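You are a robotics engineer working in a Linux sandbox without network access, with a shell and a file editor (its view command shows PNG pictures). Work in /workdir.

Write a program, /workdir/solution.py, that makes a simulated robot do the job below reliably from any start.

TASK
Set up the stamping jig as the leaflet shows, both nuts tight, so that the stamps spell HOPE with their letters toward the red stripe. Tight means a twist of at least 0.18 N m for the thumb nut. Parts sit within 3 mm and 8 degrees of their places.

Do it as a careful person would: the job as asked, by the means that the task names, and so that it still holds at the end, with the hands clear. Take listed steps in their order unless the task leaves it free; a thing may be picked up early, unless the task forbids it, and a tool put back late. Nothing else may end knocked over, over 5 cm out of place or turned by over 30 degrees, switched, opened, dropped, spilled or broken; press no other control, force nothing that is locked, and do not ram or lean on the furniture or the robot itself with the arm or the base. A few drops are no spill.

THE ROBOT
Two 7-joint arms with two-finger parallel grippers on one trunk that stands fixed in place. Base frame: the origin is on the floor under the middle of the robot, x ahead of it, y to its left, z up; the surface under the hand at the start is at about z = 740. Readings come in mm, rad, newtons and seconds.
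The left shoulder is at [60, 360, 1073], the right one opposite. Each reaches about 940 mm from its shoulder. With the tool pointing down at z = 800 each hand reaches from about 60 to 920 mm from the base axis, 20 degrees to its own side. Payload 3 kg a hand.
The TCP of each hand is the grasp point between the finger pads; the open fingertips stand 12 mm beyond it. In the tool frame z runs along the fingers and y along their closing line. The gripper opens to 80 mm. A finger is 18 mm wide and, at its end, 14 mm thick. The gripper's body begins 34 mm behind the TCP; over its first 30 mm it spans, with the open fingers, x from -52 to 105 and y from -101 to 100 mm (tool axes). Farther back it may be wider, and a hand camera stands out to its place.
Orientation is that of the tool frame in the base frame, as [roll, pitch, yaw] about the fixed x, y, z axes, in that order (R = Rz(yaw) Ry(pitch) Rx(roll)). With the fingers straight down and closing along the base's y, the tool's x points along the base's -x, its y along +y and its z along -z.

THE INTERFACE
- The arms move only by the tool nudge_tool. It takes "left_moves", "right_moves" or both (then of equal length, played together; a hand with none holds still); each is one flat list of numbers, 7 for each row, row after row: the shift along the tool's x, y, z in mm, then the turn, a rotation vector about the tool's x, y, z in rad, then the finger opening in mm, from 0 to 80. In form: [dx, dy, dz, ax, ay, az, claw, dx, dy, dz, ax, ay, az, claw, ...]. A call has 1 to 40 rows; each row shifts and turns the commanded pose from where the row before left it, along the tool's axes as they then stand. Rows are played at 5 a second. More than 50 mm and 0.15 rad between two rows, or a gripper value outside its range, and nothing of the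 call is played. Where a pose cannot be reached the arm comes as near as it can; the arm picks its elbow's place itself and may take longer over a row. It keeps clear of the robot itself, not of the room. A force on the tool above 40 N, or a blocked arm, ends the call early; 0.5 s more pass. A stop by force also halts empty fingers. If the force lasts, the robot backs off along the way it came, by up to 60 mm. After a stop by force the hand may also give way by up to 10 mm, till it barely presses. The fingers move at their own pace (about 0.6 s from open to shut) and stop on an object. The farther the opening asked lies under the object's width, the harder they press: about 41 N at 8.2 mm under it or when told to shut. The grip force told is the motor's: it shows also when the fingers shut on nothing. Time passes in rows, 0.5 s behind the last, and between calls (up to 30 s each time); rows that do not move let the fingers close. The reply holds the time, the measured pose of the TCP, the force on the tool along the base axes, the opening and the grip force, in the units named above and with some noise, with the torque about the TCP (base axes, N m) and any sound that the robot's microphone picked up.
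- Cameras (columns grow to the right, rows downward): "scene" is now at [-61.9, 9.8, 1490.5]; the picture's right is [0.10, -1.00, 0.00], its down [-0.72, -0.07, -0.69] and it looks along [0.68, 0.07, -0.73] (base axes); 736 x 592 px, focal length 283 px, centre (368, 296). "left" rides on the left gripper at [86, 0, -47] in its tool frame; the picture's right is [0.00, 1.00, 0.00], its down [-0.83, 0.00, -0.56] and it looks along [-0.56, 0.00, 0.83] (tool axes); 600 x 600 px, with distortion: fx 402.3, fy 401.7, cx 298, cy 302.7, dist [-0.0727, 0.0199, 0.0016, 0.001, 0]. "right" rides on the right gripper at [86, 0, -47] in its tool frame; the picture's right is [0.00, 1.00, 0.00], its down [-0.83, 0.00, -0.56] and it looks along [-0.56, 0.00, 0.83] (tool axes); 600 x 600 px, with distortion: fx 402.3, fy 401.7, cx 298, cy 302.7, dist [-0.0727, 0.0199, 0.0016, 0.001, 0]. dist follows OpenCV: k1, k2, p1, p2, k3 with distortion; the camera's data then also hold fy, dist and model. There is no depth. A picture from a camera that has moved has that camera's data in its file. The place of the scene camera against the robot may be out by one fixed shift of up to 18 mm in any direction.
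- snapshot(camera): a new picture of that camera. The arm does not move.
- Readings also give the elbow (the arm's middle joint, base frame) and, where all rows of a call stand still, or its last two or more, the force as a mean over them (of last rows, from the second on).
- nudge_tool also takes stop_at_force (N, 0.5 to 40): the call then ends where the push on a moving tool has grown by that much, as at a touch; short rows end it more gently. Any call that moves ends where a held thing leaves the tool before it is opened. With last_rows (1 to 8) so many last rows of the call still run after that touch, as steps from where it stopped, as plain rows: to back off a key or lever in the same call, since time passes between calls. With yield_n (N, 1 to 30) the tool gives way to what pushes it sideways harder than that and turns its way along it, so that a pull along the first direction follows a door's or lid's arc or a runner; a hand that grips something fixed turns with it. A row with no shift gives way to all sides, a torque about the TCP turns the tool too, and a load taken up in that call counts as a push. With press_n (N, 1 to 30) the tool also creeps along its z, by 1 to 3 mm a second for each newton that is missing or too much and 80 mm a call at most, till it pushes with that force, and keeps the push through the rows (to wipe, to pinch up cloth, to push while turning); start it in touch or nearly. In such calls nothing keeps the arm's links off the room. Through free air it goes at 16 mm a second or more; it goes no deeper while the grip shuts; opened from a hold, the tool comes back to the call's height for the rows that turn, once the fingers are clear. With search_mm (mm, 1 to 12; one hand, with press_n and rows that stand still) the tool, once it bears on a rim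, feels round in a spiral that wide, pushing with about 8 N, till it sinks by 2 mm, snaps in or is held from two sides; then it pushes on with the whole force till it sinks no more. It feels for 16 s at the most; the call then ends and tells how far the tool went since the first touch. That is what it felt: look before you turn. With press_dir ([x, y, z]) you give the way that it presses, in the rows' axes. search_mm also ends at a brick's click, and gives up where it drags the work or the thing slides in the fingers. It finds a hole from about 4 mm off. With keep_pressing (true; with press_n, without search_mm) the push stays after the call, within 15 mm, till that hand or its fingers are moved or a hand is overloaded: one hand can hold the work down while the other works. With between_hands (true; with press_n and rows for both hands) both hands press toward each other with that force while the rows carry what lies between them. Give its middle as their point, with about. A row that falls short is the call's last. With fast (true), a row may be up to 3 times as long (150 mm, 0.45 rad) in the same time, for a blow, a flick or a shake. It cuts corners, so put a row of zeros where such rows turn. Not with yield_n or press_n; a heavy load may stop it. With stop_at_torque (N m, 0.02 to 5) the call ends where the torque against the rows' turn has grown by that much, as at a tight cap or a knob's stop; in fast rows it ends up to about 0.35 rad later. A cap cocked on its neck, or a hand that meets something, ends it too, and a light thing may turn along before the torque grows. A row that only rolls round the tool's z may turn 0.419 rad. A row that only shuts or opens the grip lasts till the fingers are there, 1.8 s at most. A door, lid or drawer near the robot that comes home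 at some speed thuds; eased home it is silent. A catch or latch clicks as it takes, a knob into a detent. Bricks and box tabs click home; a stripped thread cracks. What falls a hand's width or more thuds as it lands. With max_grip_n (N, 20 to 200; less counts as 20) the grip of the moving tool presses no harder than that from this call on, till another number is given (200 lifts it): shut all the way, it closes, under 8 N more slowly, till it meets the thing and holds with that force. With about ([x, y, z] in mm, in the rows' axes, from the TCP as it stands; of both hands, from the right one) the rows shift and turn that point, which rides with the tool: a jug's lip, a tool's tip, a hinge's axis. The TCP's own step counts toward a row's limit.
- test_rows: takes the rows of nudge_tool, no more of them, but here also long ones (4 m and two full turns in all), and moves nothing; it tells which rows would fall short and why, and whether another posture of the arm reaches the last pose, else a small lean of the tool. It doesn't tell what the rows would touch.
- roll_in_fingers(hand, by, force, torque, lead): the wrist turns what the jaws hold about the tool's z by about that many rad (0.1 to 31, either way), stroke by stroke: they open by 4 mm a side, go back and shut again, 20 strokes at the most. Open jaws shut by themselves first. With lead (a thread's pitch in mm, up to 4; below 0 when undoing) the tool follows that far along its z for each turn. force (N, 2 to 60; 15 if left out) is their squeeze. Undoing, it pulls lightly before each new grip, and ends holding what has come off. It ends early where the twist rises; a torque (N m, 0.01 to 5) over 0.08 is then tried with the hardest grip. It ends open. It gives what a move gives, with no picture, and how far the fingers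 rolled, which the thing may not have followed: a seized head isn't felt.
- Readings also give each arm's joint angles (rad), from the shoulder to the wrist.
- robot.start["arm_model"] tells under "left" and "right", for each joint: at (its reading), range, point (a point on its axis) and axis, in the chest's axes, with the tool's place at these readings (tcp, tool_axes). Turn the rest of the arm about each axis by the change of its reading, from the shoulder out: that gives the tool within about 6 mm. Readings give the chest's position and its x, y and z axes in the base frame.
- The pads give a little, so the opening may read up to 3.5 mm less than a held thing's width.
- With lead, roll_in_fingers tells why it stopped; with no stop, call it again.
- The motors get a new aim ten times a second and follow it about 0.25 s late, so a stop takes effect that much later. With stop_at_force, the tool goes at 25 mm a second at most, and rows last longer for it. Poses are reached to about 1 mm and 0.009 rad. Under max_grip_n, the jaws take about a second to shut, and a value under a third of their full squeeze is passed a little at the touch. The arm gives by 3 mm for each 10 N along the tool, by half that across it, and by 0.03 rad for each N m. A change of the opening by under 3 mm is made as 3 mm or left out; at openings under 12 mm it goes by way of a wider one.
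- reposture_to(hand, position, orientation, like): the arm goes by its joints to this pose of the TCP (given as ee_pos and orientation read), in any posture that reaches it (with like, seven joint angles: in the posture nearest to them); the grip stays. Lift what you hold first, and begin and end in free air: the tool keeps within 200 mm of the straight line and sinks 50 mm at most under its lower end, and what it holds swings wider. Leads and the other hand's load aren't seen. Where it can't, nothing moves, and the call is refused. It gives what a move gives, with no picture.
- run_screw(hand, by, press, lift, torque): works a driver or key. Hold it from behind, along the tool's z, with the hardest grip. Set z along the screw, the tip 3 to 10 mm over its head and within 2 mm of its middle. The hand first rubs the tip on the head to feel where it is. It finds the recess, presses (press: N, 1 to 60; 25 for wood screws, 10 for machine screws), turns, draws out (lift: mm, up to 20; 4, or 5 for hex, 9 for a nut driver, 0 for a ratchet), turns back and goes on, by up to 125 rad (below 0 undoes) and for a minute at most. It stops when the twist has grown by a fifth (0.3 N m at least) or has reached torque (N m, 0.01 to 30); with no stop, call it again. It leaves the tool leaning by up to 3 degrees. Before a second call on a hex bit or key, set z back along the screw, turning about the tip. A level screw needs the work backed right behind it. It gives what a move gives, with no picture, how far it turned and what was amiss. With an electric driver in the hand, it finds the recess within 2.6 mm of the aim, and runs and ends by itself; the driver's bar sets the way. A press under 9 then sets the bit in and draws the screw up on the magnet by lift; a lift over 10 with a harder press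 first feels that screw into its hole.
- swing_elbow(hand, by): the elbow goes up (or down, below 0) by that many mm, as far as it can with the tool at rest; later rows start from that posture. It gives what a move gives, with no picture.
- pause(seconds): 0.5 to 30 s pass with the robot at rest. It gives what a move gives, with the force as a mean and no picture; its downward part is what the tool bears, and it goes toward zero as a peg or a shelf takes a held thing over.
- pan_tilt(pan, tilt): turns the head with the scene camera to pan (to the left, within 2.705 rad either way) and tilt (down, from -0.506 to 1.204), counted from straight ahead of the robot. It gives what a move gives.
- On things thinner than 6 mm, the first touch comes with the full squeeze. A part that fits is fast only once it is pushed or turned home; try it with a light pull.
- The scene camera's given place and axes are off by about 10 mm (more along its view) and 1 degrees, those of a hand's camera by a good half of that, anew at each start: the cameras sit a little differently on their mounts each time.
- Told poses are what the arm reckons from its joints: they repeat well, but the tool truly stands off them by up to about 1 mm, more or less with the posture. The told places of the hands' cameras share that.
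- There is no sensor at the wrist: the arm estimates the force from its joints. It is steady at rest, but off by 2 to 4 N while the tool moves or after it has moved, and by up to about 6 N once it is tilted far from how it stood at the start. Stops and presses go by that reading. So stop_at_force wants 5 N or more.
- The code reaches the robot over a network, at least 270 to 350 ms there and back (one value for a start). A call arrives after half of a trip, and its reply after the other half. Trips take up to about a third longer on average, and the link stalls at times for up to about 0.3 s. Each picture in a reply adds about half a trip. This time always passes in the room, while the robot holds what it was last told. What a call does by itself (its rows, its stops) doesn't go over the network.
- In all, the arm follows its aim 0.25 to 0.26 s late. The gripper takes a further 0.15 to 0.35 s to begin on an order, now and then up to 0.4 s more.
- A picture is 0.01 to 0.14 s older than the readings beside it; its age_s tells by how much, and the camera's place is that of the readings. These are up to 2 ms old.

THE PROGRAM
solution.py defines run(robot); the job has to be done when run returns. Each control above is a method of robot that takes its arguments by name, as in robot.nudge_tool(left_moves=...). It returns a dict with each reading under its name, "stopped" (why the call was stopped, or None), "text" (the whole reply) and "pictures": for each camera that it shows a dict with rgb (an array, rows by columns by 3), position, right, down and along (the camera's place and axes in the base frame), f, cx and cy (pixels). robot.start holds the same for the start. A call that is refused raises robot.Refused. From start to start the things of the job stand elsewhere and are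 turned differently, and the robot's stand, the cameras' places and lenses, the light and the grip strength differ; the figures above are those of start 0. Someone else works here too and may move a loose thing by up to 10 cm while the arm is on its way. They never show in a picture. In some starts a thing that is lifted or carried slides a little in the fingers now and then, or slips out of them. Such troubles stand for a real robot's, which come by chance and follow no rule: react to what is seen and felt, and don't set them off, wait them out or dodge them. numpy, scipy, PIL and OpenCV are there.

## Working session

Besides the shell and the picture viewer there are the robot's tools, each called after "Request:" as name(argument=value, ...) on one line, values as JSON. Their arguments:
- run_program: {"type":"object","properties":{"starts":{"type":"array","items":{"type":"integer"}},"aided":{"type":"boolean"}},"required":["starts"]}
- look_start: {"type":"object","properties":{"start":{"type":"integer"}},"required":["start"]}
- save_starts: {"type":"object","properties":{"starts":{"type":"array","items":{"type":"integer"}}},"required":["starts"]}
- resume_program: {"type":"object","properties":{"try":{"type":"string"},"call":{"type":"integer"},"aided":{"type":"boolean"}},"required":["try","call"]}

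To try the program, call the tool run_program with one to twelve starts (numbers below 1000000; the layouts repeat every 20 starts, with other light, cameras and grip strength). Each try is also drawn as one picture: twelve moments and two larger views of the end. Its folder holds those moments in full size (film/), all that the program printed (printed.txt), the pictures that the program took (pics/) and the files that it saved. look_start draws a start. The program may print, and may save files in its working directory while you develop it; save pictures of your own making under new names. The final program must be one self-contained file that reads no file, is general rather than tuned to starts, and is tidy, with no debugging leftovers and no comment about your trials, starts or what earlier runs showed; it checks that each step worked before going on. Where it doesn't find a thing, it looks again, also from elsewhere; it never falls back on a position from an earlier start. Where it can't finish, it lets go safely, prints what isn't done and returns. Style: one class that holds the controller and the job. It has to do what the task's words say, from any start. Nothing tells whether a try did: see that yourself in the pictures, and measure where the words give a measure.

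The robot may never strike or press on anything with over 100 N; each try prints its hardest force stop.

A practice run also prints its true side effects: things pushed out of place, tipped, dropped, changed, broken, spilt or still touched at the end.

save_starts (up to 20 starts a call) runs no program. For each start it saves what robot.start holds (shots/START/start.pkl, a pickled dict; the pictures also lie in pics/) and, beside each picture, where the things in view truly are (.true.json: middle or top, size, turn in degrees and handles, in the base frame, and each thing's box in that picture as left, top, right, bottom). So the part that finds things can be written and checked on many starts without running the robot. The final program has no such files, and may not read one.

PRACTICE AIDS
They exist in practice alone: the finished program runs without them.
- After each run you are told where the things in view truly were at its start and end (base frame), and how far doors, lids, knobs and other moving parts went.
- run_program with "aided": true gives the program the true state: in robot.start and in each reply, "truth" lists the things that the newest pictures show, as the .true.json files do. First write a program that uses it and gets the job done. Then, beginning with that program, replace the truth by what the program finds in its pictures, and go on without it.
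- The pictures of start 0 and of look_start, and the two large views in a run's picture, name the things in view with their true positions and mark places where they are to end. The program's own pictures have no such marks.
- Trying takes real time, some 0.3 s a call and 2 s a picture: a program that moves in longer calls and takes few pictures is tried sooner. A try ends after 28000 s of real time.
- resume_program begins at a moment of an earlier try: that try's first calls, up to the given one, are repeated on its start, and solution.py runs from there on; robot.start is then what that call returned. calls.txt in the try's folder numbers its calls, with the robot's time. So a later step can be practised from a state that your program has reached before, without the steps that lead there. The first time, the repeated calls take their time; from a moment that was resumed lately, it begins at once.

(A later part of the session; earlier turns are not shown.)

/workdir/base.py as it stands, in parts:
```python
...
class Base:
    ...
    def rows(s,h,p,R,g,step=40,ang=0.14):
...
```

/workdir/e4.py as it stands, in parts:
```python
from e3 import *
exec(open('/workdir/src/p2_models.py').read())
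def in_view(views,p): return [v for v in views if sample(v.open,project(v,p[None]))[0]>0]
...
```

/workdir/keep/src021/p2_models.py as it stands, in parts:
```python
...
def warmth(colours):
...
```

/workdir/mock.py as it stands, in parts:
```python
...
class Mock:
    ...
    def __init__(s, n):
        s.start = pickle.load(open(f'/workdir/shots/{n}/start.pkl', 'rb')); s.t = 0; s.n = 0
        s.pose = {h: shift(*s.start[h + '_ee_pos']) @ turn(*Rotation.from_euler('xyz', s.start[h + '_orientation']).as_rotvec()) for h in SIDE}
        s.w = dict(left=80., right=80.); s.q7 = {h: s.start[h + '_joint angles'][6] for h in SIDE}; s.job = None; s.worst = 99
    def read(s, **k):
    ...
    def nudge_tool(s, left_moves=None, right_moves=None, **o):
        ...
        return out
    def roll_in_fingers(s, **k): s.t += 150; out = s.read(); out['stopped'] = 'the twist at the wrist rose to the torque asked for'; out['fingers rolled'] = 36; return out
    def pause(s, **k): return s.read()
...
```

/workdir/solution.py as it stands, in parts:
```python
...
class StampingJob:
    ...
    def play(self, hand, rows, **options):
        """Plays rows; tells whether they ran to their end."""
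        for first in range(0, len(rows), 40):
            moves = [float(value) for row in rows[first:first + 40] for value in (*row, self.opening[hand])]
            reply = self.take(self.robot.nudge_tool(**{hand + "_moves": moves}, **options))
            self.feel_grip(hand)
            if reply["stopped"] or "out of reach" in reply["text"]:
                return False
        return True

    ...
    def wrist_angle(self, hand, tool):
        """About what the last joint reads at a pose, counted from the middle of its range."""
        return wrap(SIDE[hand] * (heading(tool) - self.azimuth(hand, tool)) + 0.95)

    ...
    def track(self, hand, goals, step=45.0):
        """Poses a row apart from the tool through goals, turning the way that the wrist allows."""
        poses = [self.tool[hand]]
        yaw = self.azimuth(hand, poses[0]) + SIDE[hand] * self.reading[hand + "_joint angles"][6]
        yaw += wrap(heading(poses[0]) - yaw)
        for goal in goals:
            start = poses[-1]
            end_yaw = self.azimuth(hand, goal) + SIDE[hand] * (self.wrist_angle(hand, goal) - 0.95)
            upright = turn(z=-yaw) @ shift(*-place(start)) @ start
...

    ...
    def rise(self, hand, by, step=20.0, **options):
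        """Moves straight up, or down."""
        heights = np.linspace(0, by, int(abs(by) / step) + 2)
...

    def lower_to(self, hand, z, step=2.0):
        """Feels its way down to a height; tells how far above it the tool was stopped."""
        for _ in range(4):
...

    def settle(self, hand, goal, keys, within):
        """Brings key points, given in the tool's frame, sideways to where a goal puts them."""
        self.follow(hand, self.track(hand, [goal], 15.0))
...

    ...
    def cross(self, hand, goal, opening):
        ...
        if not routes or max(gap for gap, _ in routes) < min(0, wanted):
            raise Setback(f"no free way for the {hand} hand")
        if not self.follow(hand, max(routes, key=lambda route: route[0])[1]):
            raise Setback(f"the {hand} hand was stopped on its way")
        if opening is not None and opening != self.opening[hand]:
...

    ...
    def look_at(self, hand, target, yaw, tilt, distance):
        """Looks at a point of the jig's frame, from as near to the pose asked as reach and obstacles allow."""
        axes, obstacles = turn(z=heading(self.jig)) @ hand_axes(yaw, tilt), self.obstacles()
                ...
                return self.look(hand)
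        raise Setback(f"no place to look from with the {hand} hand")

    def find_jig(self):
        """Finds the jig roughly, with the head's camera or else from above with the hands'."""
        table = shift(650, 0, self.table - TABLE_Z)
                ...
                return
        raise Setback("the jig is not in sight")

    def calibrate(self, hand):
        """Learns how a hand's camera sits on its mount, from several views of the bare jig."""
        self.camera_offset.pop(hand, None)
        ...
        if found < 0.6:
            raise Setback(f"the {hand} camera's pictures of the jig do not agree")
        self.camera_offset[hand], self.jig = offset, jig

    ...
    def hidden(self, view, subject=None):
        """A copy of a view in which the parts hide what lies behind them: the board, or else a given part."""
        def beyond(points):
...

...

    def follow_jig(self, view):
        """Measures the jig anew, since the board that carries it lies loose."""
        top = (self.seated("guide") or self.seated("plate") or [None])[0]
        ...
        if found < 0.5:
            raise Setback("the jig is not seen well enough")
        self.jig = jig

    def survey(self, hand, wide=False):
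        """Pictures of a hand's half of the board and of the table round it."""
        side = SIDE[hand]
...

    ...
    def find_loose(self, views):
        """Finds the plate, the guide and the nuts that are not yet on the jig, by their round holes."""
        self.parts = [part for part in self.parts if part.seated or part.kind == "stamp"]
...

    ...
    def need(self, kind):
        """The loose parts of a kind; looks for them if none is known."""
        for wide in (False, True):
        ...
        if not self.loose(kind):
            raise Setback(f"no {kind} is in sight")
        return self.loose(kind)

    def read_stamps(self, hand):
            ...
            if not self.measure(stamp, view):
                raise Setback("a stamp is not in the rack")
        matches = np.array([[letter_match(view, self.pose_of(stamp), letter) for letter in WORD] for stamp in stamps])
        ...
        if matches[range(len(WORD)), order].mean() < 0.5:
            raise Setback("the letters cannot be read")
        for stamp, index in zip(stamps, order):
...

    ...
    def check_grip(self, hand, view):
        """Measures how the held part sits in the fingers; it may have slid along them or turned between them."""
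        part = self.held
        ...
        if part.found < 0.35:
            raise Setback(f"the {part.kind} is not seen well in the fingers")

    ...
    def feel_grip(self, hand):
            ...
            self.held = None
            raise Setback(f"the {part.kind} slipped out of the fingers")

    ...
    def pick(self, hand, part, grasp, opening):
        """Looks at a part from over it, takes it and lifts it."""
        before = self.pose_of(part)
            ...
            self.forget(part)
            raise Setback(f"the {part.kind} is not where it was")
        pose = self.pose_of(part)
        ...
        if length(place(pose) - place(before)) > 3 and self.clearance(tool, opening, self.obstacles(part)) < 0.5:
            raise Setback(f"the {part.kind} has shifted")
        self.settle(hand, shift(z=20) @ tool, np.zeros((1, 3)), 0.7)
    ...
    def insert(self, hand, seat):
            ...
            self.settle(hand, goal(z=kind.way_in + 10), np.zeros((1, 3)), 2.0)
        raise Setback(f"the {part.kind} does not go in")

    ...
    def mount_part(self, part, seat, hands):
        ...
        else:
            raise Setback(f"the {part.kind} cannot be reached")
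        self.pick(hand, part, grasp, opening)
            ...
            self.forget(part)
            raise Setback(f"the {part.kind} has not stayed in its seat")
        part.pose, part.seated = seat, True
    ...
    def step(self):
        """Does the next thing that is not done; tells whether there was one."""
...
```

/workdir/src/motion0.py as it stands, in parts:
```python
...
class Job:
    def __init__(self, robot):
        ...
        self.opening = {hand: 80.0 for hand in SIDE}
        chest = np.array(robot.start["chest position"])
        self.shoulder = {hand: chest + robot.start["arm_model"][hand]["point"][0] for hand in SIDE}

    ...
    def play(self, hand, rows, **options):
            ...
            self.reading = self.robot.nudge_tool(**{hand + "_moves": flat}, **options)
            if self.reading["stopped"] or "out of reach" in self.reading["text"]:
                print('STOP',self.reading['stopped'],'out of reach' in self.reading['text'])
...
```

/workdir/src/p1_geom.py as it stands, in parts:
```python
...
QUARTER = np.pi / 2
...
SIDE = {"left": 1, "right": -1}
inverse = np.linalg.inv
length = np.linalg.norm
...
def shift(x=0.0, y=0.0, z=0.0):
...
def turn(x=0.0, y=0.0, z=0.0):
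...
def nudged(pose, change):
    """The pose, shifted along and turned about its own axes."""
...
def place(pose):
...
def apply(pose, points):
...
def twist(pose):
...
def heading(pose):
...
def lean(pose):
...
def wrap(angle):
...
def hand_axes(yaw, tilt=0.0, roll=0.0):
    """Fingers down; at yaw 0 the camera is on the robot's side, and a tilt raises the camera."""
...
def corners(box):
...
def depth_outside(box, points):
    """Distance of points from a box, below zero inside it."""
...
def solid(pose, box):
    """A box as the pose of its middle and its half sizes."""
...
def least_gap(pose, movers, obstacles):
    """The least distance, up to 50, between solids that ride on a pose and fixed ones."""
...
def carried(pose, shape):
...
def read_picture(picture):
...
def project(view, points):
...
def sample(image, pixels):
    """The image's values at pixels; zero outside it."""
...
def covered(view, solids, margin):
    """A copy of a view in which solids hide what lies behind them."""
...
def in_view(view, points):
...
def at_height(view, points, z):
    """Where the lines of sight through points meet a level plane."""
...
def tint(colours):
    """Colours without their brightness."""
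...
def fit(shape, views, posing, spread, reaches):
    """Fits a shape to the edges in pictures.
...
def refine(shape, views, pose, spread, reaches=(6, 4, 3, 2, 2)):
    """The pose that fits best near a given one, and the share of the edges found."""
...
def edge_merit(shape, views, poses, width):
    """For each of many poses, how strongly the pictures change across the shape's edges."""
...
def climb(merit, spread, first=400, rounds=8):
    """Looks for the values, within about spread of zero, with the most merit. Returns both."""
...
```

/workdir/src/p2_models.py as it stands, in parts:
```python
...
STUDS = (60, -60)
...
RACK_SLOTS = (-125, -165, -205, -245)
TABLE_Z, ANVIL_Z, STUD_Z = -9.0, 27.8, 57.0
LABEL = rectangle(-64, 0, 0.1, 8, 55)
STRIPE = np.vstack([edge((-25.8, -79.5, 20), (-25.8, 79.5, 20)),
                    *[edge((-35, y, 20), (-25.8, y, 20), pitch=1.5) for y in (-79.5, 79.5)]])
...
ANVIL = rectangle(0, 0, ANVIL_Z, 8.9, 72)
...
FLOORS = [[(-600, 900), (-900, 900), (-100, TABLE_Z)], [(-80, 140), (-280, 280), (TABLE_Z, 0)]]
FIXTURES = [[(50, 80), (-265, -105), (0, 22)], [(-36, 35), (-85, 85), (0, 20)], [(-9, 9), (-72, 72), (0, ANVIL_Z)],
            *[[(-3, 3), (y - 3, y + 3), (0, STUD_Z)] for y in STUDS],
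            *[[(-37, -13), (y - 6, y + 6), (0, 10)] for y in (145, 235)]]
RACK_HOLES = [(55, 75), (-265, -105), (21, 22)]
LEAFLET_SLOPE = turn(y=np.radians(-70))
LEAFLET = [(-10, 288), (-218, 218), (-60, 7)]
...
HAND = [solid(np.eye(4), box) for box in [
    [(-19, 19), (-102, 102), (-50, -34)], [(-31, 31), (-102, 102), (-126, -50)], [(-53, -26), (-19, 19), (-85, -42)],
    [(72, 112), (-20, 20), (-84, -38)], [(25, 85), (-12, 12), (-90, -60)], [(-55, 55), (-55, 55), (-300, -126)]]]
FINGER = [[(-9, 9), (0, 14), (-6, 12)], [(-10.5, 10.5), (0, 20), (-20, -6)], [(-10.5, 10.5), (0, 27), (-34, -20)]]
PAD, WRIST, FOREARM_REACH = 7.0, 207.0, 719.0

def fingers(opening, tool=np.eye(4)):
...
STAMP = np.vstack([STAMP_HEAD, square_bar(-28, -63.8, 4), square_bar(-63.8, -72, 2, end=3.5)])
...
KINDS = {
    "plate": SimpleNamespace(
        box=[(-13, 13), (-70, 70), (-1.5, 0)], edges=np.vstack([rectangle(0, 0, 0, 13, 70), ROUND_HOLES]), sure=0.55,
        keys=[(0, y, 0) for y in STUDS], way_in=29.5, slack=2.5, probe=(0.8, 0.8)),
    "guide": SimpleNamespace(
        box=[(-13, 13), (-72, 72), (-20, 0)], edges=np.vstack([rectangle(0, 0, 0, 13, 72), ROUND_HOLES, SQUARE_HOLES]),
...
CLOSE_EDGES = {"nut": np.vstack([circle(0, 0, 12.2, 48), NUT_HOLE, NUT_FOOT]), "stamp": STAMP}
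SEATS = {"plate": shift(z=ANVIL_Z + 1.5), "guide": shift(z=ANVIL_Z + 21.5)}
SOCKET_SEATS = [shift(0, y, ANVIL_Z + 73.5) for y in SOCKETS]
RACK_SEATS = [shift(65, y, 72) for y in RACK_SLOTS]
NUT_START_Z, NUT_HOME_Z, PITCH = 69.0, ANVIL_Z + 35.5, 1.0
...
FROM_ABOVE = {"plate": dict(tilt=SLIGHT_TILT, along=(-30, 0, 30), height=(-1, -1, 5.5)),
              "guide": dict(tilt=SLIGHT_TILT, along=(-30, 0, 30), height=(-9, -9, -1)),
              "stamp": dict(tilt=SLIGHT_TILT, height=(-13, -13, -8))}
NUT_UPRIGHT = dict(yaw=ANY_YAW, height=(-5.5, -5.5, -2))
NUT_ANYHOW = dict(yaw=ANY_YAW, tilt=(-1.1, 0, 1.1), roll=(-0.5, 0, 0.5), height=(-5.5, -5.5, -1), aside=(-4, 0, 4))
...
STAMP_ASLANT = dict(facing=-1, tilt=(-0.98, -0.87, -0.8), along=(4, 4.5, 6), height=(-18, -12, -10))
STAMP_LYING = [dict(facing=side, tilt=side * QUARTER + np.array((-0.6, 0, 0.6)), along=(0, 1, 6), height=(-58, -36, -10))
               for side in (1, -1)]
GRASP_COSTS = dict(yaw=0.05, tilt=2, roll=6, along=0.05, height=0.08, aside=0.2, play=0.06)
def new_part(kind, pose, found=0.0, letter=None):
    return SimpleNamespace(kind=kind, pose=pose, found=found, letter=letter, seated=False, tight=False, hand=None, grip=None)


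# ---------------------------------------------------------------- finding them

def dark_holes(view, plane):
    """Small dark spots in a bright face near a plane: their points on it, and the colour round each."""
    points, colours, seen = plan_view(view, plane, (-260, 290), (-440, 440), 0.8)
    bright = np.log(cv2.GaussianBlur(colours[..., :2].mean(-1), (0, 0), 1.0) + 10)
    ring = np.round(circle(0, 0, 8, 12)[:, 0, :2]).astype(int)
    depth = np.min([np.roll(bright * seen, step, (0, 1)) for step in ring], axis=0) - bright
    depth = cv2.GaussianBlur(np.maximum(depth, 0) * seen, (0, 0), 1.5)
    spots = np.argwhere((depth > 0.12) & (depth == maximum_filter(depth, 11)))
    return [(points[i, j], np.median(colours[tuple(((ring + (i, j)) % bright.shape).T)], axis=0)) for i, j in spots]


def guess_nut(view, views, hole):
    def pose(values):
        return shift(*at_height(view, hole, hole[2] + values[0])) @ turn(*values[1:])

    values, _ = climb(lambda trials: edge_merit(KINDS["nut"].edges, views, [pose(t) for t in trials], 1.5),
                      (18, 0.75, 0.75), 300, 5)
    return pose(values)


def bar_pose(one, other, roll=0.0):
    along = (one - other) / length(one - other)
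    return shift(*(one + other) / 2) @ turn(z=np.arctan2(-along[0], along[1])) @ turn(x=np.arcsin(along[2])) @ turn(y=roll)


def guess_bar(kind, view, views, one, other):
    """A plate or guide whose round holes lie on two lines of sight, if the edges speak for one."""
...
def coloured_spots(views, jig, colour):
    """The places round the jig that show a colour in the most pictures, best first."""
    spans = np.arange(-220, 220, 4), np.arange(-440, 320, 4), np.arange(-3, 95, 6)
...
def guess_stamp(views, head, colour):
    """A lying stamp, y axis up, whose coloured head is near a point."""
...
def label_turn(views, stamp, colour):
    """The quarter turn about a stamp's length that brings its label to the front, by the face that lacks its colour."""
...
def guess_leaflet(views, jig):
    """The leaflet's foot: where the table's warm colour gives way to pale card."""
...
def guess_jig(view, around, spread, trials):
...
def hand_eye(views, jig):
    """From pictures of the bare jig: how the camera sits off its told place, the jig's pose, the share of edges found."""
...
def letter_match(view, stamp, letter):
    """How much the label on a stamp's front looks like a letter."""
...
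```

```bash
cd /workdir && cat > src/p3_job.py <<'E'


# ---------------------------------------------------------------- the robot and the job

WORD = "HOPE"
TABLE_HEIGHT = 740.0
SNUG, TIGHT = 0.3, 0.45  # N m; well over the twist that counts as tight, as the wrist's reading is rough
HOVER = 45.0
STILL = [0.0] * 6
RIGHT_FIRST, LEFT_FIRST = ("right", "left"), ("left", "right")
PROBES = [(0, 0), (0, 0), (1, 0), (-1, 0), (0, 1), (0, -1), (2, 0), (-2, 0), (0, 2), (0, -2)]
MOST_STEPS, MOST_SETBACKS = 45, 12


class StampingJob:
    """A step that does not work out raises RuntimeError; the job then looks again and takes it up anew."""

    def __init__(self, robot):
        start = robot.start
        self.robot, self.tool = robot, {}
        self.take(start)
        self.shoulder = {hand: np.add(start["chest position"], start["arm_model"][hand]["point"][0]) for hand in SIDE}
        self.mount = {hand: inverse(self.tool[hand]) @ read_picture(start["pictures"][hand]).eye for hand in SIDE}
        self.opening = dict.fromkeys(SIDE, 80.0)
        self.camera_offset, self.colours, self.parts = {}, {}, []
        self.jig = self.leaflet = self.held = None
        self.prepared = self.inspected = False

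    # ------------------------------------------------------------ what is known

    def pose_of(self, part):
        return self.tool[part.hand] @ part.grip if part is self.held else self.jig @ part.pose

    def solid_of(self, part):
        return solid(self.pose_of(part), KINDS[part.kind].box)

    def seated(self, kind):
        return [part for part in self.parts if part.kind == kind and part.seated]

    def loose(self, kind):
        return sorted((part for part in self.parts if part.kind == kind and not part.seated), key=lambda part: -part.found)

    def lose(self, part, why):
        """Forgets where a part is, so that it will be looked for, and breaks off the step."""
        self.parts = [other for other in self.parts if other is not part]
        if part is self.held:
            self.held = None
        raise RuntimeError(f"the {part.kind} {why}")

    def obstacles(self, without=None):
        if self.jig is None:
            return [solid(shift(650, 0, TABLE_HEIGHT - TABLE_Z), FLOORS[0])]
        feet = [self.jig @ shift(160, y, TABLE_Z) for y in (-200, 200)] if self.leaflet is None else [self.leaflet]
        return ([solid(self.jig, box) for box in FLOORS + FIXTURES] + [solid(foot @ LEAFLET_SLOPE, LEAFLET) for foot in feet]
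                + [self.solid_of(part) for part in self.parts if part is not without and part is not self.held])

    # ------------------------------------------------------------ moving

    def take(self, reading):
        self.reading = reading
        for hand in SIDE:
            axes = Rotation.from_euler("xyz", reading[hand + "_orientation"])
            self.tool[hand] = shift(*reading[hand + "_ee_pos"]) @ turn(*axes.as_rotvec())
        return reading

    def play(self, hand, rows, **options):
        """Plays rows; tells whether they ran to their end."""
        for first in range(0, len(rows), 40):
            moves = [float(value) for row in rows[first:first + 40] for value in (*row, self.opening[hand])]
            reply = self.take(self.robot.nudge_tool(**{hand + "_moves": moves}, **options))
            if self.held and reply[self.held.hand + "_width"] < 5:
                self.lose(self.held, "slipped out of the fingers")
            if reply["stopped"] or "out of reach" in reply["text"]:
                return False
        return True

    def azimuth(self, hand, tool):
        out = apply(tool, (0, 0, -WRIST)) - self.shoulder[hand]
        return np.arctan2(out[1], out[0])

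    def wrist_angle(self, hand, tool):
        """About what the last joint reads at a pose, counted from the middle of its range."""
        return wrap(SIDE[hand] * (heading(tool) - self.azimuth(hand, tool)) + WRIST_MIDDLE)

    def spare_reach(self, hand, tool):
        out = (apply(tool, (0, 0, -WRIST)) - self.shoulder[hand]) @ tool[:3, :3]
        return min(FOREARM_REACH - np.hypot(out[2], np.hypot(out[0], out[1]) - WRIST_OFFSET),
                   60 * (2.7 - abs(self.wrist_angle(hand, tool))))

    @staticmethod
    def clearance(tool, opening, obstacles, load=()):
        """The least gap round the fingers and a load; a gap round the hand's body counts for less."""
        body = least_gap(tool, HAND, obstacles)
        return min(least_gap(tool, [*fingers(opening), *load], obstacles), max(body - 5, body / 3.5))

    def track(self, hand, goals, step=45.0):
        """Poses a row apart from the tool through goals, turning the way that the wrist allows."""
        poses = [self.tool[hand]]
        yaw = self.azimuth(hand, poses[0]) + SIDE[hand] * self.reading[hand + "_joint angles"][6]
        yaw += wrap(heading(poses[0]) - yaw)
        for goal in goals:
            start = poses[-1]
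            end_yaw = self.azimuth(hand, goal) + SIDE[hand] * (self.wrist_angle(hand, goal) - WRIST_MIDDLE)
            upright = turn(z=-yaw) @ shift(*-place(start)) @ start
            tipping = twist(inverse(upright) @ turn(z=-end_yaw) @ goal)
            way = place(goal) - place(start)
            count = int(1 + max(length(way) / step, (length(tipping) + abs(end_yaw - yaw)) / 0.148))
            poses += [shift(*place(start) + share * way) @ turn(z=yaw + share * (end_yaw - yaw)) @ upright
                      @ turn(*share * tipping) for share in np.linspace(0, 1, count + 1)[1:]] + [goal]
            yaw = end_yaw
        return poses

    def follow(self, hand, poses, **options):
        steps = [inverse(one) @ other for one, other in zip(poses, poses[1:])]
        return self.play(hand, [[*place(step), *twist(step)] for step in steps], **options)

    def rise(self, hand, by, step=20.0, **options):
        """Moves straight up, or down."""
        heights = np.linspace(0, by, int(abs(by) / step) + 2)
        return self.follow(hand, [shift(z=z) @ self.tool[hand] for z in heights], **options)

    def lower_to(self, hand, z, step=2.0):
        """Feels its way down to a height; tells how far above it the tool was stopped."""
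        for _ in range(4):
            before = self.tool[hand][2, 3]
            if self.rise(hand, z - before, step, stop_at_force=6) or before - self.tool[hand][2, 3] < 1.5:
                break
            if self.tool[hand][2, 3] - z < 3.5:
                break
        return self.tool[hand][2, 3] - z

    def settle(self, hand, goal, within, keys=((0, 0, 0),)):
        """Brings key points, given in the tool's frame, sideways to where a goal puts them."""
        self.follow(hand, self.track(hand, [goal], 15.0))
        for _ in range(8):
            miss = apply(goal, keys) - apply(self.tool[hand], keys)
            error = inverse(self.tool[hand]) @ goal
            if length(miss[:, :2], axis=1).max() < within and length(twist(error)) < 0.012:
                break
            self.play(hand, [[*0.7 * np.clip(place(error), -20, 20), *0.7 * np.clip(twist(error), -0.1, 0.1)], STILL])

    def grip(self, hand, opening):
        self.opening[hand] = opening
        self.play(hand, [STILL] * 3)
        return self.reading[hand + "_width"]

    def cross(self, hand, goal, opening=None):
        """Goes to a pose over everything that is in the way."""
        ends, obstacles = (self.tool[hand], goal), self.obstacles()
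        load = [solid(self.held.grip, KINDS[self.held.kind].box)] if self.held and self.held.hand == hand else []

        def gap(pose):
            return self.clearance(pose, self.reading[hand + "_width"], obstacles, load)

        def wanted(pose):
            return min(15, *[least + length(place(pose) - place(end)) / 5 for end, least in zip(ends, at_ends)])

        at_ends, routes = [gap(end) - 1 for end in ends], []
        for up, back in sorted(product((0, 20, 40, 70, 100, 140), (0, 40, 90)), key=sum):
            over = [shift(-back, 0, max(ends[0][2, 3], goal[2, 3]) + up - end[2, 3]) @ end for end in ends]
            stops = [stop for stop, end in zip(over, ends) if length(place(stop) - place(end)) > 3] + [goal]
            poses = self.track(hand, stops, 15.0)
            if min(self.spare_reach(hand, pose) for pose in poses) > min(3, self.spare_reach(hand, ends[0]) - 1):
                gaps = np.array([gap(pose) for pose in poses])
                if gaps.min() > min(0, *at_ends):
                    routes.append((min(gaps - [wanted(pose) for pose in poses]), stops))
                    if routes[-1][0] >= 0:
                        break
        if not routes:
            raise RuntimeError(f"no free way for the {hand} hand")
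        if not self.follow(hand, self.track(hand, max(routes, key=lambda route: route[0])[1])):
            raise RuntimeError(f"the {hand} hand was stopped on its way")
        if opening is not None and opening != self.opening[hand]:
            self.grip(hand, opening)

    def park(self, hand):
        parked = shift(*self.shoulder[hand] + (360, 40 * SIDE[hand], -40)) @ hand_axes(0)
        if length(place(self.tool[hand]) - place(parked)) > 30:
            self.cross(hand, parked, 80.0)

    def travel(self, hand, goal, opening=None):
        self.park("left" if hand == "right" else "right")
        self.cross(hand, goal, opening)

    # ------------------------------------------------------------ looking

    def look(self, hand):
        view = read_picture(self.robot.snapshot(camera=hand)["pictures"][hand])
        view.tool = self.tool[hand] = view.eye @ inverse(self.mount[hand])
        view.eye = view.eye @ self.camera_offset.get(hand, np.eye(4))
        return covered(view, fingers(self.reading[hand + "_width"], view.tool), 6 if hand in self.camera_offset else 25)

    def look_at(self, hand, target, yaw, tilt, distance):
        """Looks at a point of the jig's frame, from as near to the pose asked as reach and obstacles allow."""
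        axes, obstacles = turn(z=heading(self.jig)) @ hand_axes(yaw, tilt), self.obstacles()
        target = shift(*apply(self.jig, target))
        tool = target @ shift(*-apply(axes @ self.mount[hand], (0, 0, distance))) @ axes
        for _ in range(80):
            wrist = self.wrist_angle(hand, tool)
            if abs(wrist) > 2.4:
                tool = target @ turn(z=-0.1 * SIDE[hand] * np.sign(wrist)) @ inverse(target) @ tool
            elif self.spare_reach(hand, tool) < 15:
                inward = (self.shoulder[hand] - place(tool)) * (1, 1, 0)
                tool = shift(*5 * inward / length(inward)) @ tool
            elif self.clearance(tool, 80, obstacles) < 20:
                tool = shift(-2, 0, 5) @ tool
            else:
                self.travel(hand, tool, 80.0)
                return self.look(hand)
        raise RuntimeError(f"no place to look from with the {hand} hand")

    def screened(self, view, subject=None):
        """A copy of a view in which the parts hide what lies behind them: the board, or else a given part."""
        def beyond(points):
            local, outline = apply(inverse(self.pose_of(subject)), points), edges_of(subject)[:, 0]
            return np.hstack([local < outline.min(0) + 1, local > outline.max(0) - 1]).all(0)

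        def behind(part):
            return (beyond(apply(self.pose_of(part), corners(KINDS[part.kind].box))) & ~beyond([place(view.eye)])).any()

        return covered(view, [self.solid_of(part) for part in self.parts
                              if subject is None or part is not subject and not behind(part)], 4)

    def find_jig(self):
        """Finds the jig roughly, with the head's camera or else from above with the hands'."""
        def views():
            yield read_picture(self.robot.start["pictures"]["scene"])
            for pan in (0.0, 0.4, -0.4):
                for hand in SIDE:
                    self.park(hand)
                self.take(self.robot.pan_tilt(pan=pan, tilt=0.8))
                yield read_picture(self.robot.snapshot(camera="scene")["pictures"]["scene"])
            for hand in SIDE:
                self.travel(hand, shift(520, 120 * SIDE[hand], TABLE_HEIGHT + 320) @ hand_axes(0, 0.15), 80.0)
                yield self.look(hand)

        for view in views():
            jig = guess_jig(view, shift(650, 0, TABLE_HEIGHT - TABLE_Z), (280, 380, 0.7), 7000)
            if jig is not None:
                self.jig = jig
                self.jig = guess_jig(self.look_at("right", (-20, 0, 15), 0, 0, 260), jig, (120, 120, 0.3), 2000)
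                if self.jig is not None:
                    return
        raise RuntimeError("the jig is not in sight")

    def calibrate(self, hand):
        """Learns how a hand's camera sits on its mount, from several views of the bare jig."""
        views = [self.look_at(hand, (-20, 0, 15), SIDE[hand] * yaw, tilt, distance) for yaw, tilt, distance in [
            (0, 0, 260), (0.8, -0.2, 180), (0, 0.3, 160), (-0.8, -0.35, 190), (-2.2, -0.1, 190), (-1.57, 0.25, 170)]]
        jig = guess_jig(views[0], self.jig, (120, 120, 0.3), 2000)
        offset, jig, found = hand_eye(views, self.jig if jig is None else jig)
        if found < 0.6:
            self.jig = jig if found > 0.3 else None
            raise RuntimeError(f"the {hand} camera's pictures of the jig do not agree")
        self.camera_offset[hand], self.jig = offset, jig

    def follow_jig(self, view):
        """Measures the jig anew, since the board that carries it lies loose."""
        top = (self.seated("guide") or self.seated("plate") or [None])[0]
        marks = np.vstack([LABEL, STRIPE, ANVIL if top is None else carried(top.pose, edges_of(top))])
        view = self.screened(view, top)
        jig, found = refine(marks, [view], self.jig, (2, 2, 1e-3, 1e-5, 1e-5, 0.02), (10, 6, 4, 3, 2, 2))
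        if found < 0.5:
            jig = guess_jig(view, self.jig, (110, 110, 0.3), 2000)
            if jig is not None:
                jig, found = refine(marks, [view], jig, (4, 4, 1e-3, 1e-5, 1e-5, 0.03), (14, 10, 6, 4, 3, 2, 2))
        if found < 0.5:
            raise RuntimeError("the jig is not seen well enough")
        self.jig = jig

    def survey(self, hand, wide=False):
        """Pictures of a hand's half of the board and of the table round it."""
        side = SIDE[hand]
        looks = [((50, 180, 0), -QUARTER, 0.3, 280), ((20, 190, 0), 0, 0.15, 300)]
        if wide:
            looks += [((-90, 100, 0), 0, 0.3, 280), ((0, 320, 0), 0, 0.2, 300), ((110, 120, 0), -2.2, 0.2, 240),
                      ((100, 200, 0), -0.7, 0.1, 220), ((70, 0, 0), -QUARTER, 0.3, 240), ((20, -120, 0), -0.6, 0.1, 280)]
        views = [self.look_at(hand, (30, 0, 0), 0, 0.15, 300)]
        self.follow_jig(views[0])
        return views + [self.look_at(hand, (x, side * y, z), side * yaw, tilt, distance)
                        for (x, y, z), yaw, tilt, distance in looks]

    def find_loose(self, views):
        """Finds the plate, the guide and the nuts that are not yet on the jig, by their round holes."""
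        self.parts = [part for part in self.parts if part.seated or part.kind == "stamp"]
        hiding = [self.solid_of(part) for part in self.parts if part.kind == "stamp"] + [solid(self.jig, RACK_HOLES)]
        views = [covered(view, hiding, 3) for view in views]
        holes = [[hole for hole in dark_holes(view, self.jig @ shift(z=14)) if not behind_leaflet(self.leaflet, hole[0])]
                 for view in views]
        bars = [kind for kind in ("guide", "plate") if not self.seated(kind)]

        def known(view, point, parts):
            return any(depth_outside(KINDS[part.kind].box, apply(inverse(pose), at_height(view, point, pose[2, 3]))) < 3
                       for part in parts for pose in [self.pose_of(part)])

        def showing(point):
            return [view for view in views if in_view(view, point[None])[0]] or views

        def note(kind, pose, near, spread, reaches=(6, 4, 3, 2, 2)):
            pose, found = refine(KINDS[kind].edges, near, pose, spread, reaches)
            pose = inverse(self.jig) @ pose
            if found > 0.65 and -12 < pose[2, 3] < 90:
                self.parts.append(new_part(kind, levelled(kind, pose), found))
                return True

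        for view, spots in zip(views, holes):
            for (one, _), (other, _) in combinations(spots, 2):
                taken = self.loose("guide") + self.loose("plate")
                if 105 < length(one - other) < 170 and not known(view, one, taken) and not known(view, other, taken):
                    near = showing((one + other) / 2)
                    for kind in bars:
                        pose = guess_bar(kind, view, near, one, other)
                        if pose is not None and note(kind, pose, near, (3, 3, 3, 0.05, 0.1, 0.05)):
                            break
        if bars and not self.loose(bars[-1]):
            note(bars[-1], self.jig @ SEATS[bars[-1]], showing(place(self.jig)), (2, 2, 1, 0.01, 0.01, 0.02))
        for (view, spots), height in product(zip(views, holes), (14, 50)):
            for hole, colour in spots:
                taken = [part for part in self.parts if part.kind == "nut" or part.kind != "stamp" and not self.seated("guide")]
                over_jig = length(at_height(view, hole, self.jig[2, 3] + height) - place(self.jig)) < 120
                if warmth(colour) > 0.3 and colour[1] > 0.55 * colour[0] and (height < 20 or over_jig) and not known(view, hole, taken):
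                    hole = at_height(view, hole, self.jig[2, 3] + height)
                    note("nut", guess_nut(view, showing(hole), hole), showing(hole), (2, 2, 3, 0.2, 0.2, 1e-3), (3, 2, 2))

    def need(self, kind):
        """The loose parts of a kind; looks for them if none is known."""
        for wide in (False, True):
            if not self.loose(kind):
                self.find_loose([view for hand in SIDE for view in self.survey(hand, wide)])
        if not self.loose(kind):
            raise RuntimeError(f"no {kind} is in sight")
        return self.loose(kind)

    def read_stamps(self):
        """Finds the stamps in the rack, reads their letters and notes their colours."""
        self.parts = stamps = [new_part("stamp", seat) for seat in RACK_SEATS]
        view = self.look_at("right", (65, np.mean(RACK_SLOTS), 55), 0, -0.25, 170)
        if not all(self.measure(stamp, view) for stamp in stamps):
            raise RuntimeError("a stamp is not in the rack")
        letters, match = read_letters(view, [self.pose_of(stamp) for stamp in stamps], WORD)
        if match < 0.5:
            raise RuntimeError("the letters cannot be read")
        for stamp, letter in zip(stamps, letters):
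            stamp.letter = letter
            self.colours[letter] = head_colour(view, self.pose_of(stamp))

    def find_label(self, stamp):
        """Looks round an upright stamp and makes the face with the label its front; tells whether it is there."""
        views = [self.screened(self.look_at("right", apply(stamp.pose, (0, 0, -14)), yaw, -0.15, 170), stamp) for yaw in (-0.7, 0.7)]
        stamp.pose = stamp.pose @ label_turn(views, self.pose_of(stamp), self.colours[stamp.letter])
        return self.measure(stamp, views[-1])

    def find_stamp(self, letter):
        """Finds a stamp that has left its place, by the colour of its head."""
        colour = self.colours[letter]
        leaflet = [] if self.leaflet is None else [solid(self.leaflet @ LEAFLET_SLOPE, [*LEAFLET[:2], (-1, 0)])]
        for wide in (False, True):
            views = [covered(self.screened(view), leaflet, 3) for view in self.survey("right", wide)]
            for spot in coloured_spots(views, self.jig, colour)[:3]:
                head = apply(inverse(self.jig), spot)
                seat = min(RACK_SEATS + SOCKET_SEATS, key=lambda seat: length(apply(seat, (0, 0, -14)) - head))
                stamp = new_part("stamp", seat, letter=letter)
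                self.parts.append(stamp)
                if length(apply(seat, (0, 0, -14)) - head) < 15 and self.find_label(stamp):
                    stamp.seated = seat is SOCKET_SEATS[WORD.index(letter)] and abs(heading(stamp.pose)) < 0.3
                    return
                self.parts.pop()
                near = [self.screened(self.look_at("right", head, yaw, 0.3, 190)) for yaw in (-0.7, 0.4, 1.5)]
                pose, stamp.found = refine(STAMP, near, guess_stamp(near, spot, colour), (2, 2, 2, 0.04, 0.04, 0.15))
                if stamp.found > 0.4:
                    stamp.pose = inverse(self.jig) @ pose
                    self.parts.append(stamp)
                    return
        raise RuntimeError(f"the stamp {letter} is not in sight")

    def measure(self, part, view):
        """Measures a part anew near where it was; tells whether it may be taken to be there."""
        middle, view = shift(*place(self.pose_of(part))), self.screened(view, part)
        edges = carried(inverse(middle) @ self.pose_of(part), edges_of(part))
        if in_view(view, apply(middle, edges[:, 0])).mean() < 0.3:
            return True
        level = lean(part.pose) < 0.01
        reach, spin = (2, 0.02) if part.kind == "stamp" and level else (6, 1e-3 if part.kind == "nut" else 0.06)
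        start, _ = climb(lambda trials: edge_merit(edges, [view], [nudged(middle, (x, y, 0, 0, 0, a)) for x, y, a in trials], 2.5),
                         (reach, reach, spin), 150, 4)
        tip = 0.01 if level else 0.03
        moved, part.found = refine(edges, [view], nudged(middle, (*start[:2], 0, 0, 0, start[2])),
                                   (2, 2, 0.3, tip, tip, spin), (4, 3, 2, 2))
        if part.found > KINDS[part.kind].sure:
            part.pose = levelled(part.kind, inverse(self.jig) @ moved @ inverse(middle) @ self.pose_of(part))
        return part.found > KINDS[part.kind].sure

    def confirm(self, part, view):
        """Checks that a part is in the seat that it was given."""
        seat = part.pose
        if not self.measure(part, view) or length(place(part.pose) - place(seat)) > 3:
            self.lose(part, "has not stayed in its seat")
        part.pose, part.seated = seat, True

    def check_grip(self, view):
        """Measures how the held part sits in the fingers; it may have slid along them or turned between them."""
        part = self.held
        edges = CLOSE_EDGES.get(part.kind, KINDS[part.kind].edges)
        view = SimpleNamespace(**{**vars(view), "open": view.frame}) if part.kind == "nut" else self.screened(view, part)

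        def slid(x, z, pitch):
            return shift(x, 0, z + PAD) @ turn(y=pitch) @ shift(z=-PAD) @ part.grip

        def fitted(start, spread, reaches, doubt):
            values, found = fit(edges, [view], lambda values: [inverse(view.eye) @ nudged(view.tool, values) @ start],
                                np.array(spread), reaches)
            grip = nudged(np.eye(4), values) @ start
            return found - doubt * (1 + length(place(grip) - place(part.grip)) / 15), found, grip

        choices = [fitted(part.grip, (1.5, 0.4, 0.02, 0.003, 0.001, 0.003), (6, 4, 3, 2), 0)]
        for pitch, reach in product((0.001, 0.3), (5, 15)):
            if max(choice[0] for choice in choices) < 0.75:
                slide, _ = climb(lambda trials: edge_merit(edges, [view], [view.tool @ slid(*trial) for trial in trials], 3),
                                 (reach, reach, pitch), 1200)
                choices.append(fitted(slid(*slide), (3, 0.6, 3, 0.003, pitch / 6, 0.003), (10, 6, 4, 3, 2), 0.09 + pitch / 4))
        _, part.found, part.grip = max(choices, key=lambda choice: choice[0])
        if part.found < 0.3:
            raise RuntimeError(f"the {part.kind} is not seen well in the fingers")

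    # ------------------------------------------------------------ handling

    def plan_grasp(self, part, hand, way, seat):
        """The best grasp of one way, as the tool's pose in the part's frame; its merit is above 0 if it can be done.

        With a seat, in the jig's frame, the grasp must also serve for setting the part there.
        """
        obstacles, width = self.obstacles(part), 2 * KINDS[part.kind].box[0][1]
        ends = [self.pose_of(part)] + ([] if seat is None else [self.jig @ seat])
        ranges = dict({name: way[name] for name in GRASP_COSTS if name in way}, play=(6, 14, 14))

        def plan(trial):
            chosen = {name: np.interp(share, (-1, 0, 1), span) for share, (name, span) in zip(trial, ranges.items())}
            cost = sum(GRASP_COSTS[name] * abs(value - ranges[name][1]) for name, value in chosen.items())
            yaw, tilt, roll, along, height, aside, play = (chosen.get(name, 0.0) for name in GRASP_COSTS)
            axes = hand_axes(way.get("facing", -SIDE[hand]) * QUARTER + yaw, tilt, roll)
            grasp = shift(0, along, height) @ axes @ shift(aside, 0, -PAD)
            spare = min(self.spare_reach(hand, shift(z=z) @ end @ grasp) for end in ends for z in (0, HOVER))
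            gap = self.clearance(ends[0] @ grasp, width + play, obstacles) if spare > 0 else spare - 20
            if gap > 0:
                gap = min(gap, *[self.clearance(shift(z=z) @ ends[0] @ grasp, width + play, obstacles) for z in (20, HOVER)],
                          *[self.clearance(end @ grasp, width + 10, obstacles) for end in ends[1:]])
            margin = min(gap - 0.5, (spare - 5) / 5, 1.5)
            return SimpleNamespace(hand=hand, seat=seat, grasp=grasp, opening=width + play,
                                   merit=5 * margin + (4 - min(cost, 8) / 2) * (margin > 0))

        best = plan(np.zeros(len(ranges)))
        if best.merit < 11:
            trials, rounds = (1500, 8) if "yaw" in ranges else (120, 3)
            best = plan(climb(lambda tried: np.array([plan(t).merit for t in tried]), np.ones(len(ranges)), trials, rounds)[0])
        return best

    def choose_grasp(self, part, hands, ways, seats=(None,)):
        """The first grasp that can be done with ease, else the best that can be done at all, else None."""
        plans = []
        for hand, way, seat in product(hands, ways, seats):
            plans.append(self.plan_grasp(part, hand, way, seat))
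            if plans[-1].merit > 9:
                break
        return max((plan for plan in plans if plan.merit > 0), key=lambda plan: plan.merit, default=None)

    def pick(self, part, plan):
        """Looks at a part from over it, takes it and lifts it."""
        hand, before = plan.hand, self.pose_of(part)
        self.travel(hand, shift(z=HOVER) @ before @ plan.grasp, plan.opening)
        if not self.measure(part, self.look(hand)):
            self.lose(part, "is not where it was")
        pose, obstacles = self.pose_of(part), self.obstacles(part)
        tool = pose @ plan.grasp
        if length(place(pose) - place(before)) > 3 and self.clearance(tool, plan.opening, obstacles) < 0.3:
            raise RuntimeError(f"the {part.kind} has shifted")
        self.settle(hand, shift(z=20) @ tool, 0.7)
        # A plate that lies flat can only be pinched with the fingertips on its support.
        deeper = 6 * (part.kind == "plate" and least_gap(shift(z=-3) @ tool, fingers(plan.opening), obstacles) < 0)
        if self.lower_to(hand, tool[2, 3] - deeper, 2.0 if deeper else 4.0) > 3 + deeper:
            self.rise(hand, HOVER)
            self.lose(part, "lies otherwise than it seemed")
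        if abs(self.grip(hand, 0.0) + 0.5 - 2 * KINDS[part.kind].box[0][1]) > 3.5:
            self.grip(hand, plan.opening)
            self.rise(hand, HOVER)
            self.lose(part, "was missed by the fingers")
        self.held, part.hand, part.grip = part, hand, squared(part.kind, inverse(self.tool[hand]) @ pose)
        if not self.rise(hand, 25, 5.0, stop_at_force=15):
            self.release()
            self.lose(part, "does not come free")
        self.rise(hand, HOVER - 25)
        self.check_grip(self.look(hand))

    def insert(self, seat, proof=lambda: True):
        """Carries the held part over a seat in the jig's frame and lowers it home, still holding it."""
        part, hand, kind = self.held, self.held.hand, KINDS[self.held.kind]

        def goal(z, probe=(0, 0)):
            tool = self.jig @ seat @ inverse(part.grip)
            return shift(*apply(turn(z=heading(tool)), (*np.multiply(probe, kind.probe), z))) @ tool

        self.travel(hand, goal(kind.way_in + 12))
        for probe in PROBES:
            view = self.look(hand)
            self.check_grip(view)
            if seat[1, 3] > RACK_SLOTS[0]:
                self.follow_jig(view)
            self.settle(hand, goal(kind.way_in + 4, probe), 0.3, apply(part.grip, kind.keys))
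            self.lower_to(hand, goal(-2.5)[2, 3])
            if part.kind != "stamp":
                self.check_grip(self.look(hand))
            high = (apply(self.pose_of(part), kind.keys) - apply(self.jig @ seat, kind.keys))[:, 2]
            if abs(high).max() < kind.slack and proof():
                return
            self.rise(hand, goal(kind.way_in + 10)[2, 3] - self.tool[hand][2, 3], 4.0)
            self.settle(hand, goal(kind.way_in + 10), 2.0)
        raise RuntimeError(f"the {part.kind} does not go in")

    def release(self):
        part = self.held
        part.pose = inverse(self.jig) @ self.pose_of(part)
        self.grip(part.hand, self.reading[part.hand + "_width"] + 10)
        self.held = None
        self.rise(part.hand, HOVER)

    def put_back(self):
        """Sets the held part down where it was taken from, or failing that straight down."""
        part = self.held
        try:
            self.travel(part.hand, shift(z=30) @ self.jig @ part.pose @ inverse(part.grip))
        except RuntimeError:
            if self.held is None:
                raise
        self.lower_to(part.hand, self.jig[2, 3] + TABLE_Z)
        self.release()
        self.lose(part, "was put back")

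    def move(self, part, hands, ways, seats):
        """Takes a part and sets it in one of some seats; tells whether there was a grasp that allows it."""
        plan = self.choose_grasp(part, hands, ways, seats)
        if plan:
            self.pick(part, plan)
            self.insert(plan.seat)
            self.release()
            part.pose = plan.seat
        return plan is not None

    def move_aside(self, part, ways, suits):
        """Takes a part that lies awkwardly and lays it level on a free spot that suits the next step."""
        plan = self.choose_grasp(part, RIGHT_FIRST, ways)
        if plan is None:
            self.lose(part, "cannot be reached")
        self.pick(part, plan)
        hand, box, obstacles = plan.hand, KINDS[part.kind].box, self.obstacles()
        up = part.grip[:3, 1 if part.kind == "stamp" else 2]

        def laying(x, y, yaw, level):
            axes = hand_axes(yaw, -level * np.arctan2(up[0], -up[2]))
            points = apply(axes @ part.grip, corners(box))
            return self.jig @ shift(x, y) @ shift(*-points.mean(0)[:2], -points[:, 2].min()) @ axes

        def effort(choice):
            return (length(place(laying(*choice)) - place(self.tool[hand])) / 100 + 9 * (1 - choice[3])
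                    + abs(wrap(choice[2] - heading(self.tool[hand]))))

        for *spot, level in sorted(product((-45, -15, 15), (-230, -190, -150, -120, 115, 190),
                                           np.arange(-3, 3.3, 0.4), (1.0, 0.7, 0.4)), key=effort):
            tool, rest = laying(*spot, level), laying(*spot, 1.0) @ part.grip
            if (self.spare_reach(hand, tool) > 12 and least_gap(rest, [solid(np.eye(4), box)], obstacles[len(FLOORS):]) > 17
                    and self.clearance(shift(z=1.5) @ tool, 2 * box[0][1] + 12, obstacles) > 1
                    and suits(new_part(part.kind, levelled(part.kind, inverse(self.jig) @ rest)))):
                self.travel(hand, shift(z=25) @ tool)
                self.lower_to(hand, tool[2, 3] - 15)
                self.release()
                part.pose = levelled(part.kind, inverse(self.jig) @ rest)
                return
        raise RuntimeError(f"no free spot for the {part.kind}")

    # ------------------------------------------------------------ the job

    def prepare(self):
        if self.jig is None:
            self.find_jig()
        views = []
        for hand in RIGHT_FIRST:
            if hand not in self.camera_offset:
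                self.calibrate(hand)
            if not self.colours:
                self.read_stamps()
            views += self.survey(hand)
        self.leaflet = guess_leaflet([self.screened(view) for view in views], self.jig)
        self.find_loose(views)
        self.prepared = True

    def mount_part(self, part, hands, seats):
        """Sets a plate, guide or stamp in its seat and checks it there; tells whether there was a grasp for that."""
        if not self.move(part, hands, from_above(part.kind), seats):
            return False
        view = self.look(part.hand)
        part.seated = True
        self.follow_jig(view)
        self.confirm(part, view)
        return True

    def mount_bar(self, kind):
        bar, seats = self.need(kind)[0], [SEATS[kind], SEATS[kind] @ turn(z=np.pi)]
        if not self.mount_part(bar, LEFT_FIRST, seats):
            self.move_aside(bar, from_above(kind), lambda laid: self.choose_grasp(laid, LEFT_FIRST, from_above(kind), seats))

    def plan_nut(self, nut):
        """A grasp with which a nut can be screwed onto a free stud, or None."""
        taken = [other.pose[1, 3] for other in self.seated("nut")]
        for hand in RIGHT_FIRST:
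            seats = [shift(0, y, NUT_START_Z) for y in sorted(STUDS, key=lambda y: -SIDE[hand] * y) if y not in taken]
            if lean(nut.pose) < 0.01 and self.spare_reach(hand, self.jig @ seats[0] @ hand_axes(0)) > 12:
                plan = self.choose_grasp(nut, [hand], [NUT_UPRIGHT])
                if plan:
                    plan.seat = seats[0]
                    return plan

    def start_nut(self):
        """Sets a nut on a stud and turns it until the thread holds it."""
        nuts = self.need("nut")[:len(STUDS) - len(self.seated("nut"))]
        for nut in nuts:
            plan = self.plan_nut(nut)
            if plan:
                break
        else:
            return self.move_aside(nuts[0], [NUT_ANYHOW], self.plan_nut)

        def thread_holds():
            self.play(plan.hand, [[0, 0, 0, 0, 0, 0.2]] * 12, press_n=4, about=[float(nut.grip[0, 3]), 0.0, 0.0])
            before = self.tool[plan.hand][2, 3]
            return not self.rise(plan.hand, 6, 1.0, stop_at_force=6) and self.tool[plan.hand][2, 3] - before < 2.5

        self.pick(nut, plan)
        self.insert(plan.seat @ turn(z=-SIDE[plan.hand] * QUARTER - heading(inverse(nut.grip))), thread_holds)
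        self.release()
        nut.pose, nut.seated = plan.seat, True

    def tighten(self, nut):
        """Runs a started nut down its stud and tightens it."""
        hand, y, rolled = nut.hand, nut.pose[1, 3], 0.0

        def around(z):
            return self.jig @ shift(z=z) @ nut.pose @ hand_axes(-SIDE[hand] * QUARTER)

        def roll(by, torque):
            self.grip(hand, 44.0)
            self.follow_jig(self.look(hand))
            self.settle(hand, around(1.5), 0.6)
            reply = self.take(self.robot.roll_in_fingers(hand=hand, by=by, force=60, torque=torque, lead=PITCH))
            nut.pose = shift(0, y, max(NUT_HOME_Z, nut.pose[2, 3] - PITCH * reply["fingers rolled"] / (2 * np.pi)))
            return reply

        self.travel(hand, around(HOVER), 44.0)
        for _ in range(6):
            reply = roll(31, SNUG)
            rolled += reply["fingers rolled"]
            # A weak grip slips on the tight nut before the wrist feels the twist.
            if reply["stopped"] and nut.pose[2, 3] < NUT_HOME_Z + 1.5 or rolled > 55:
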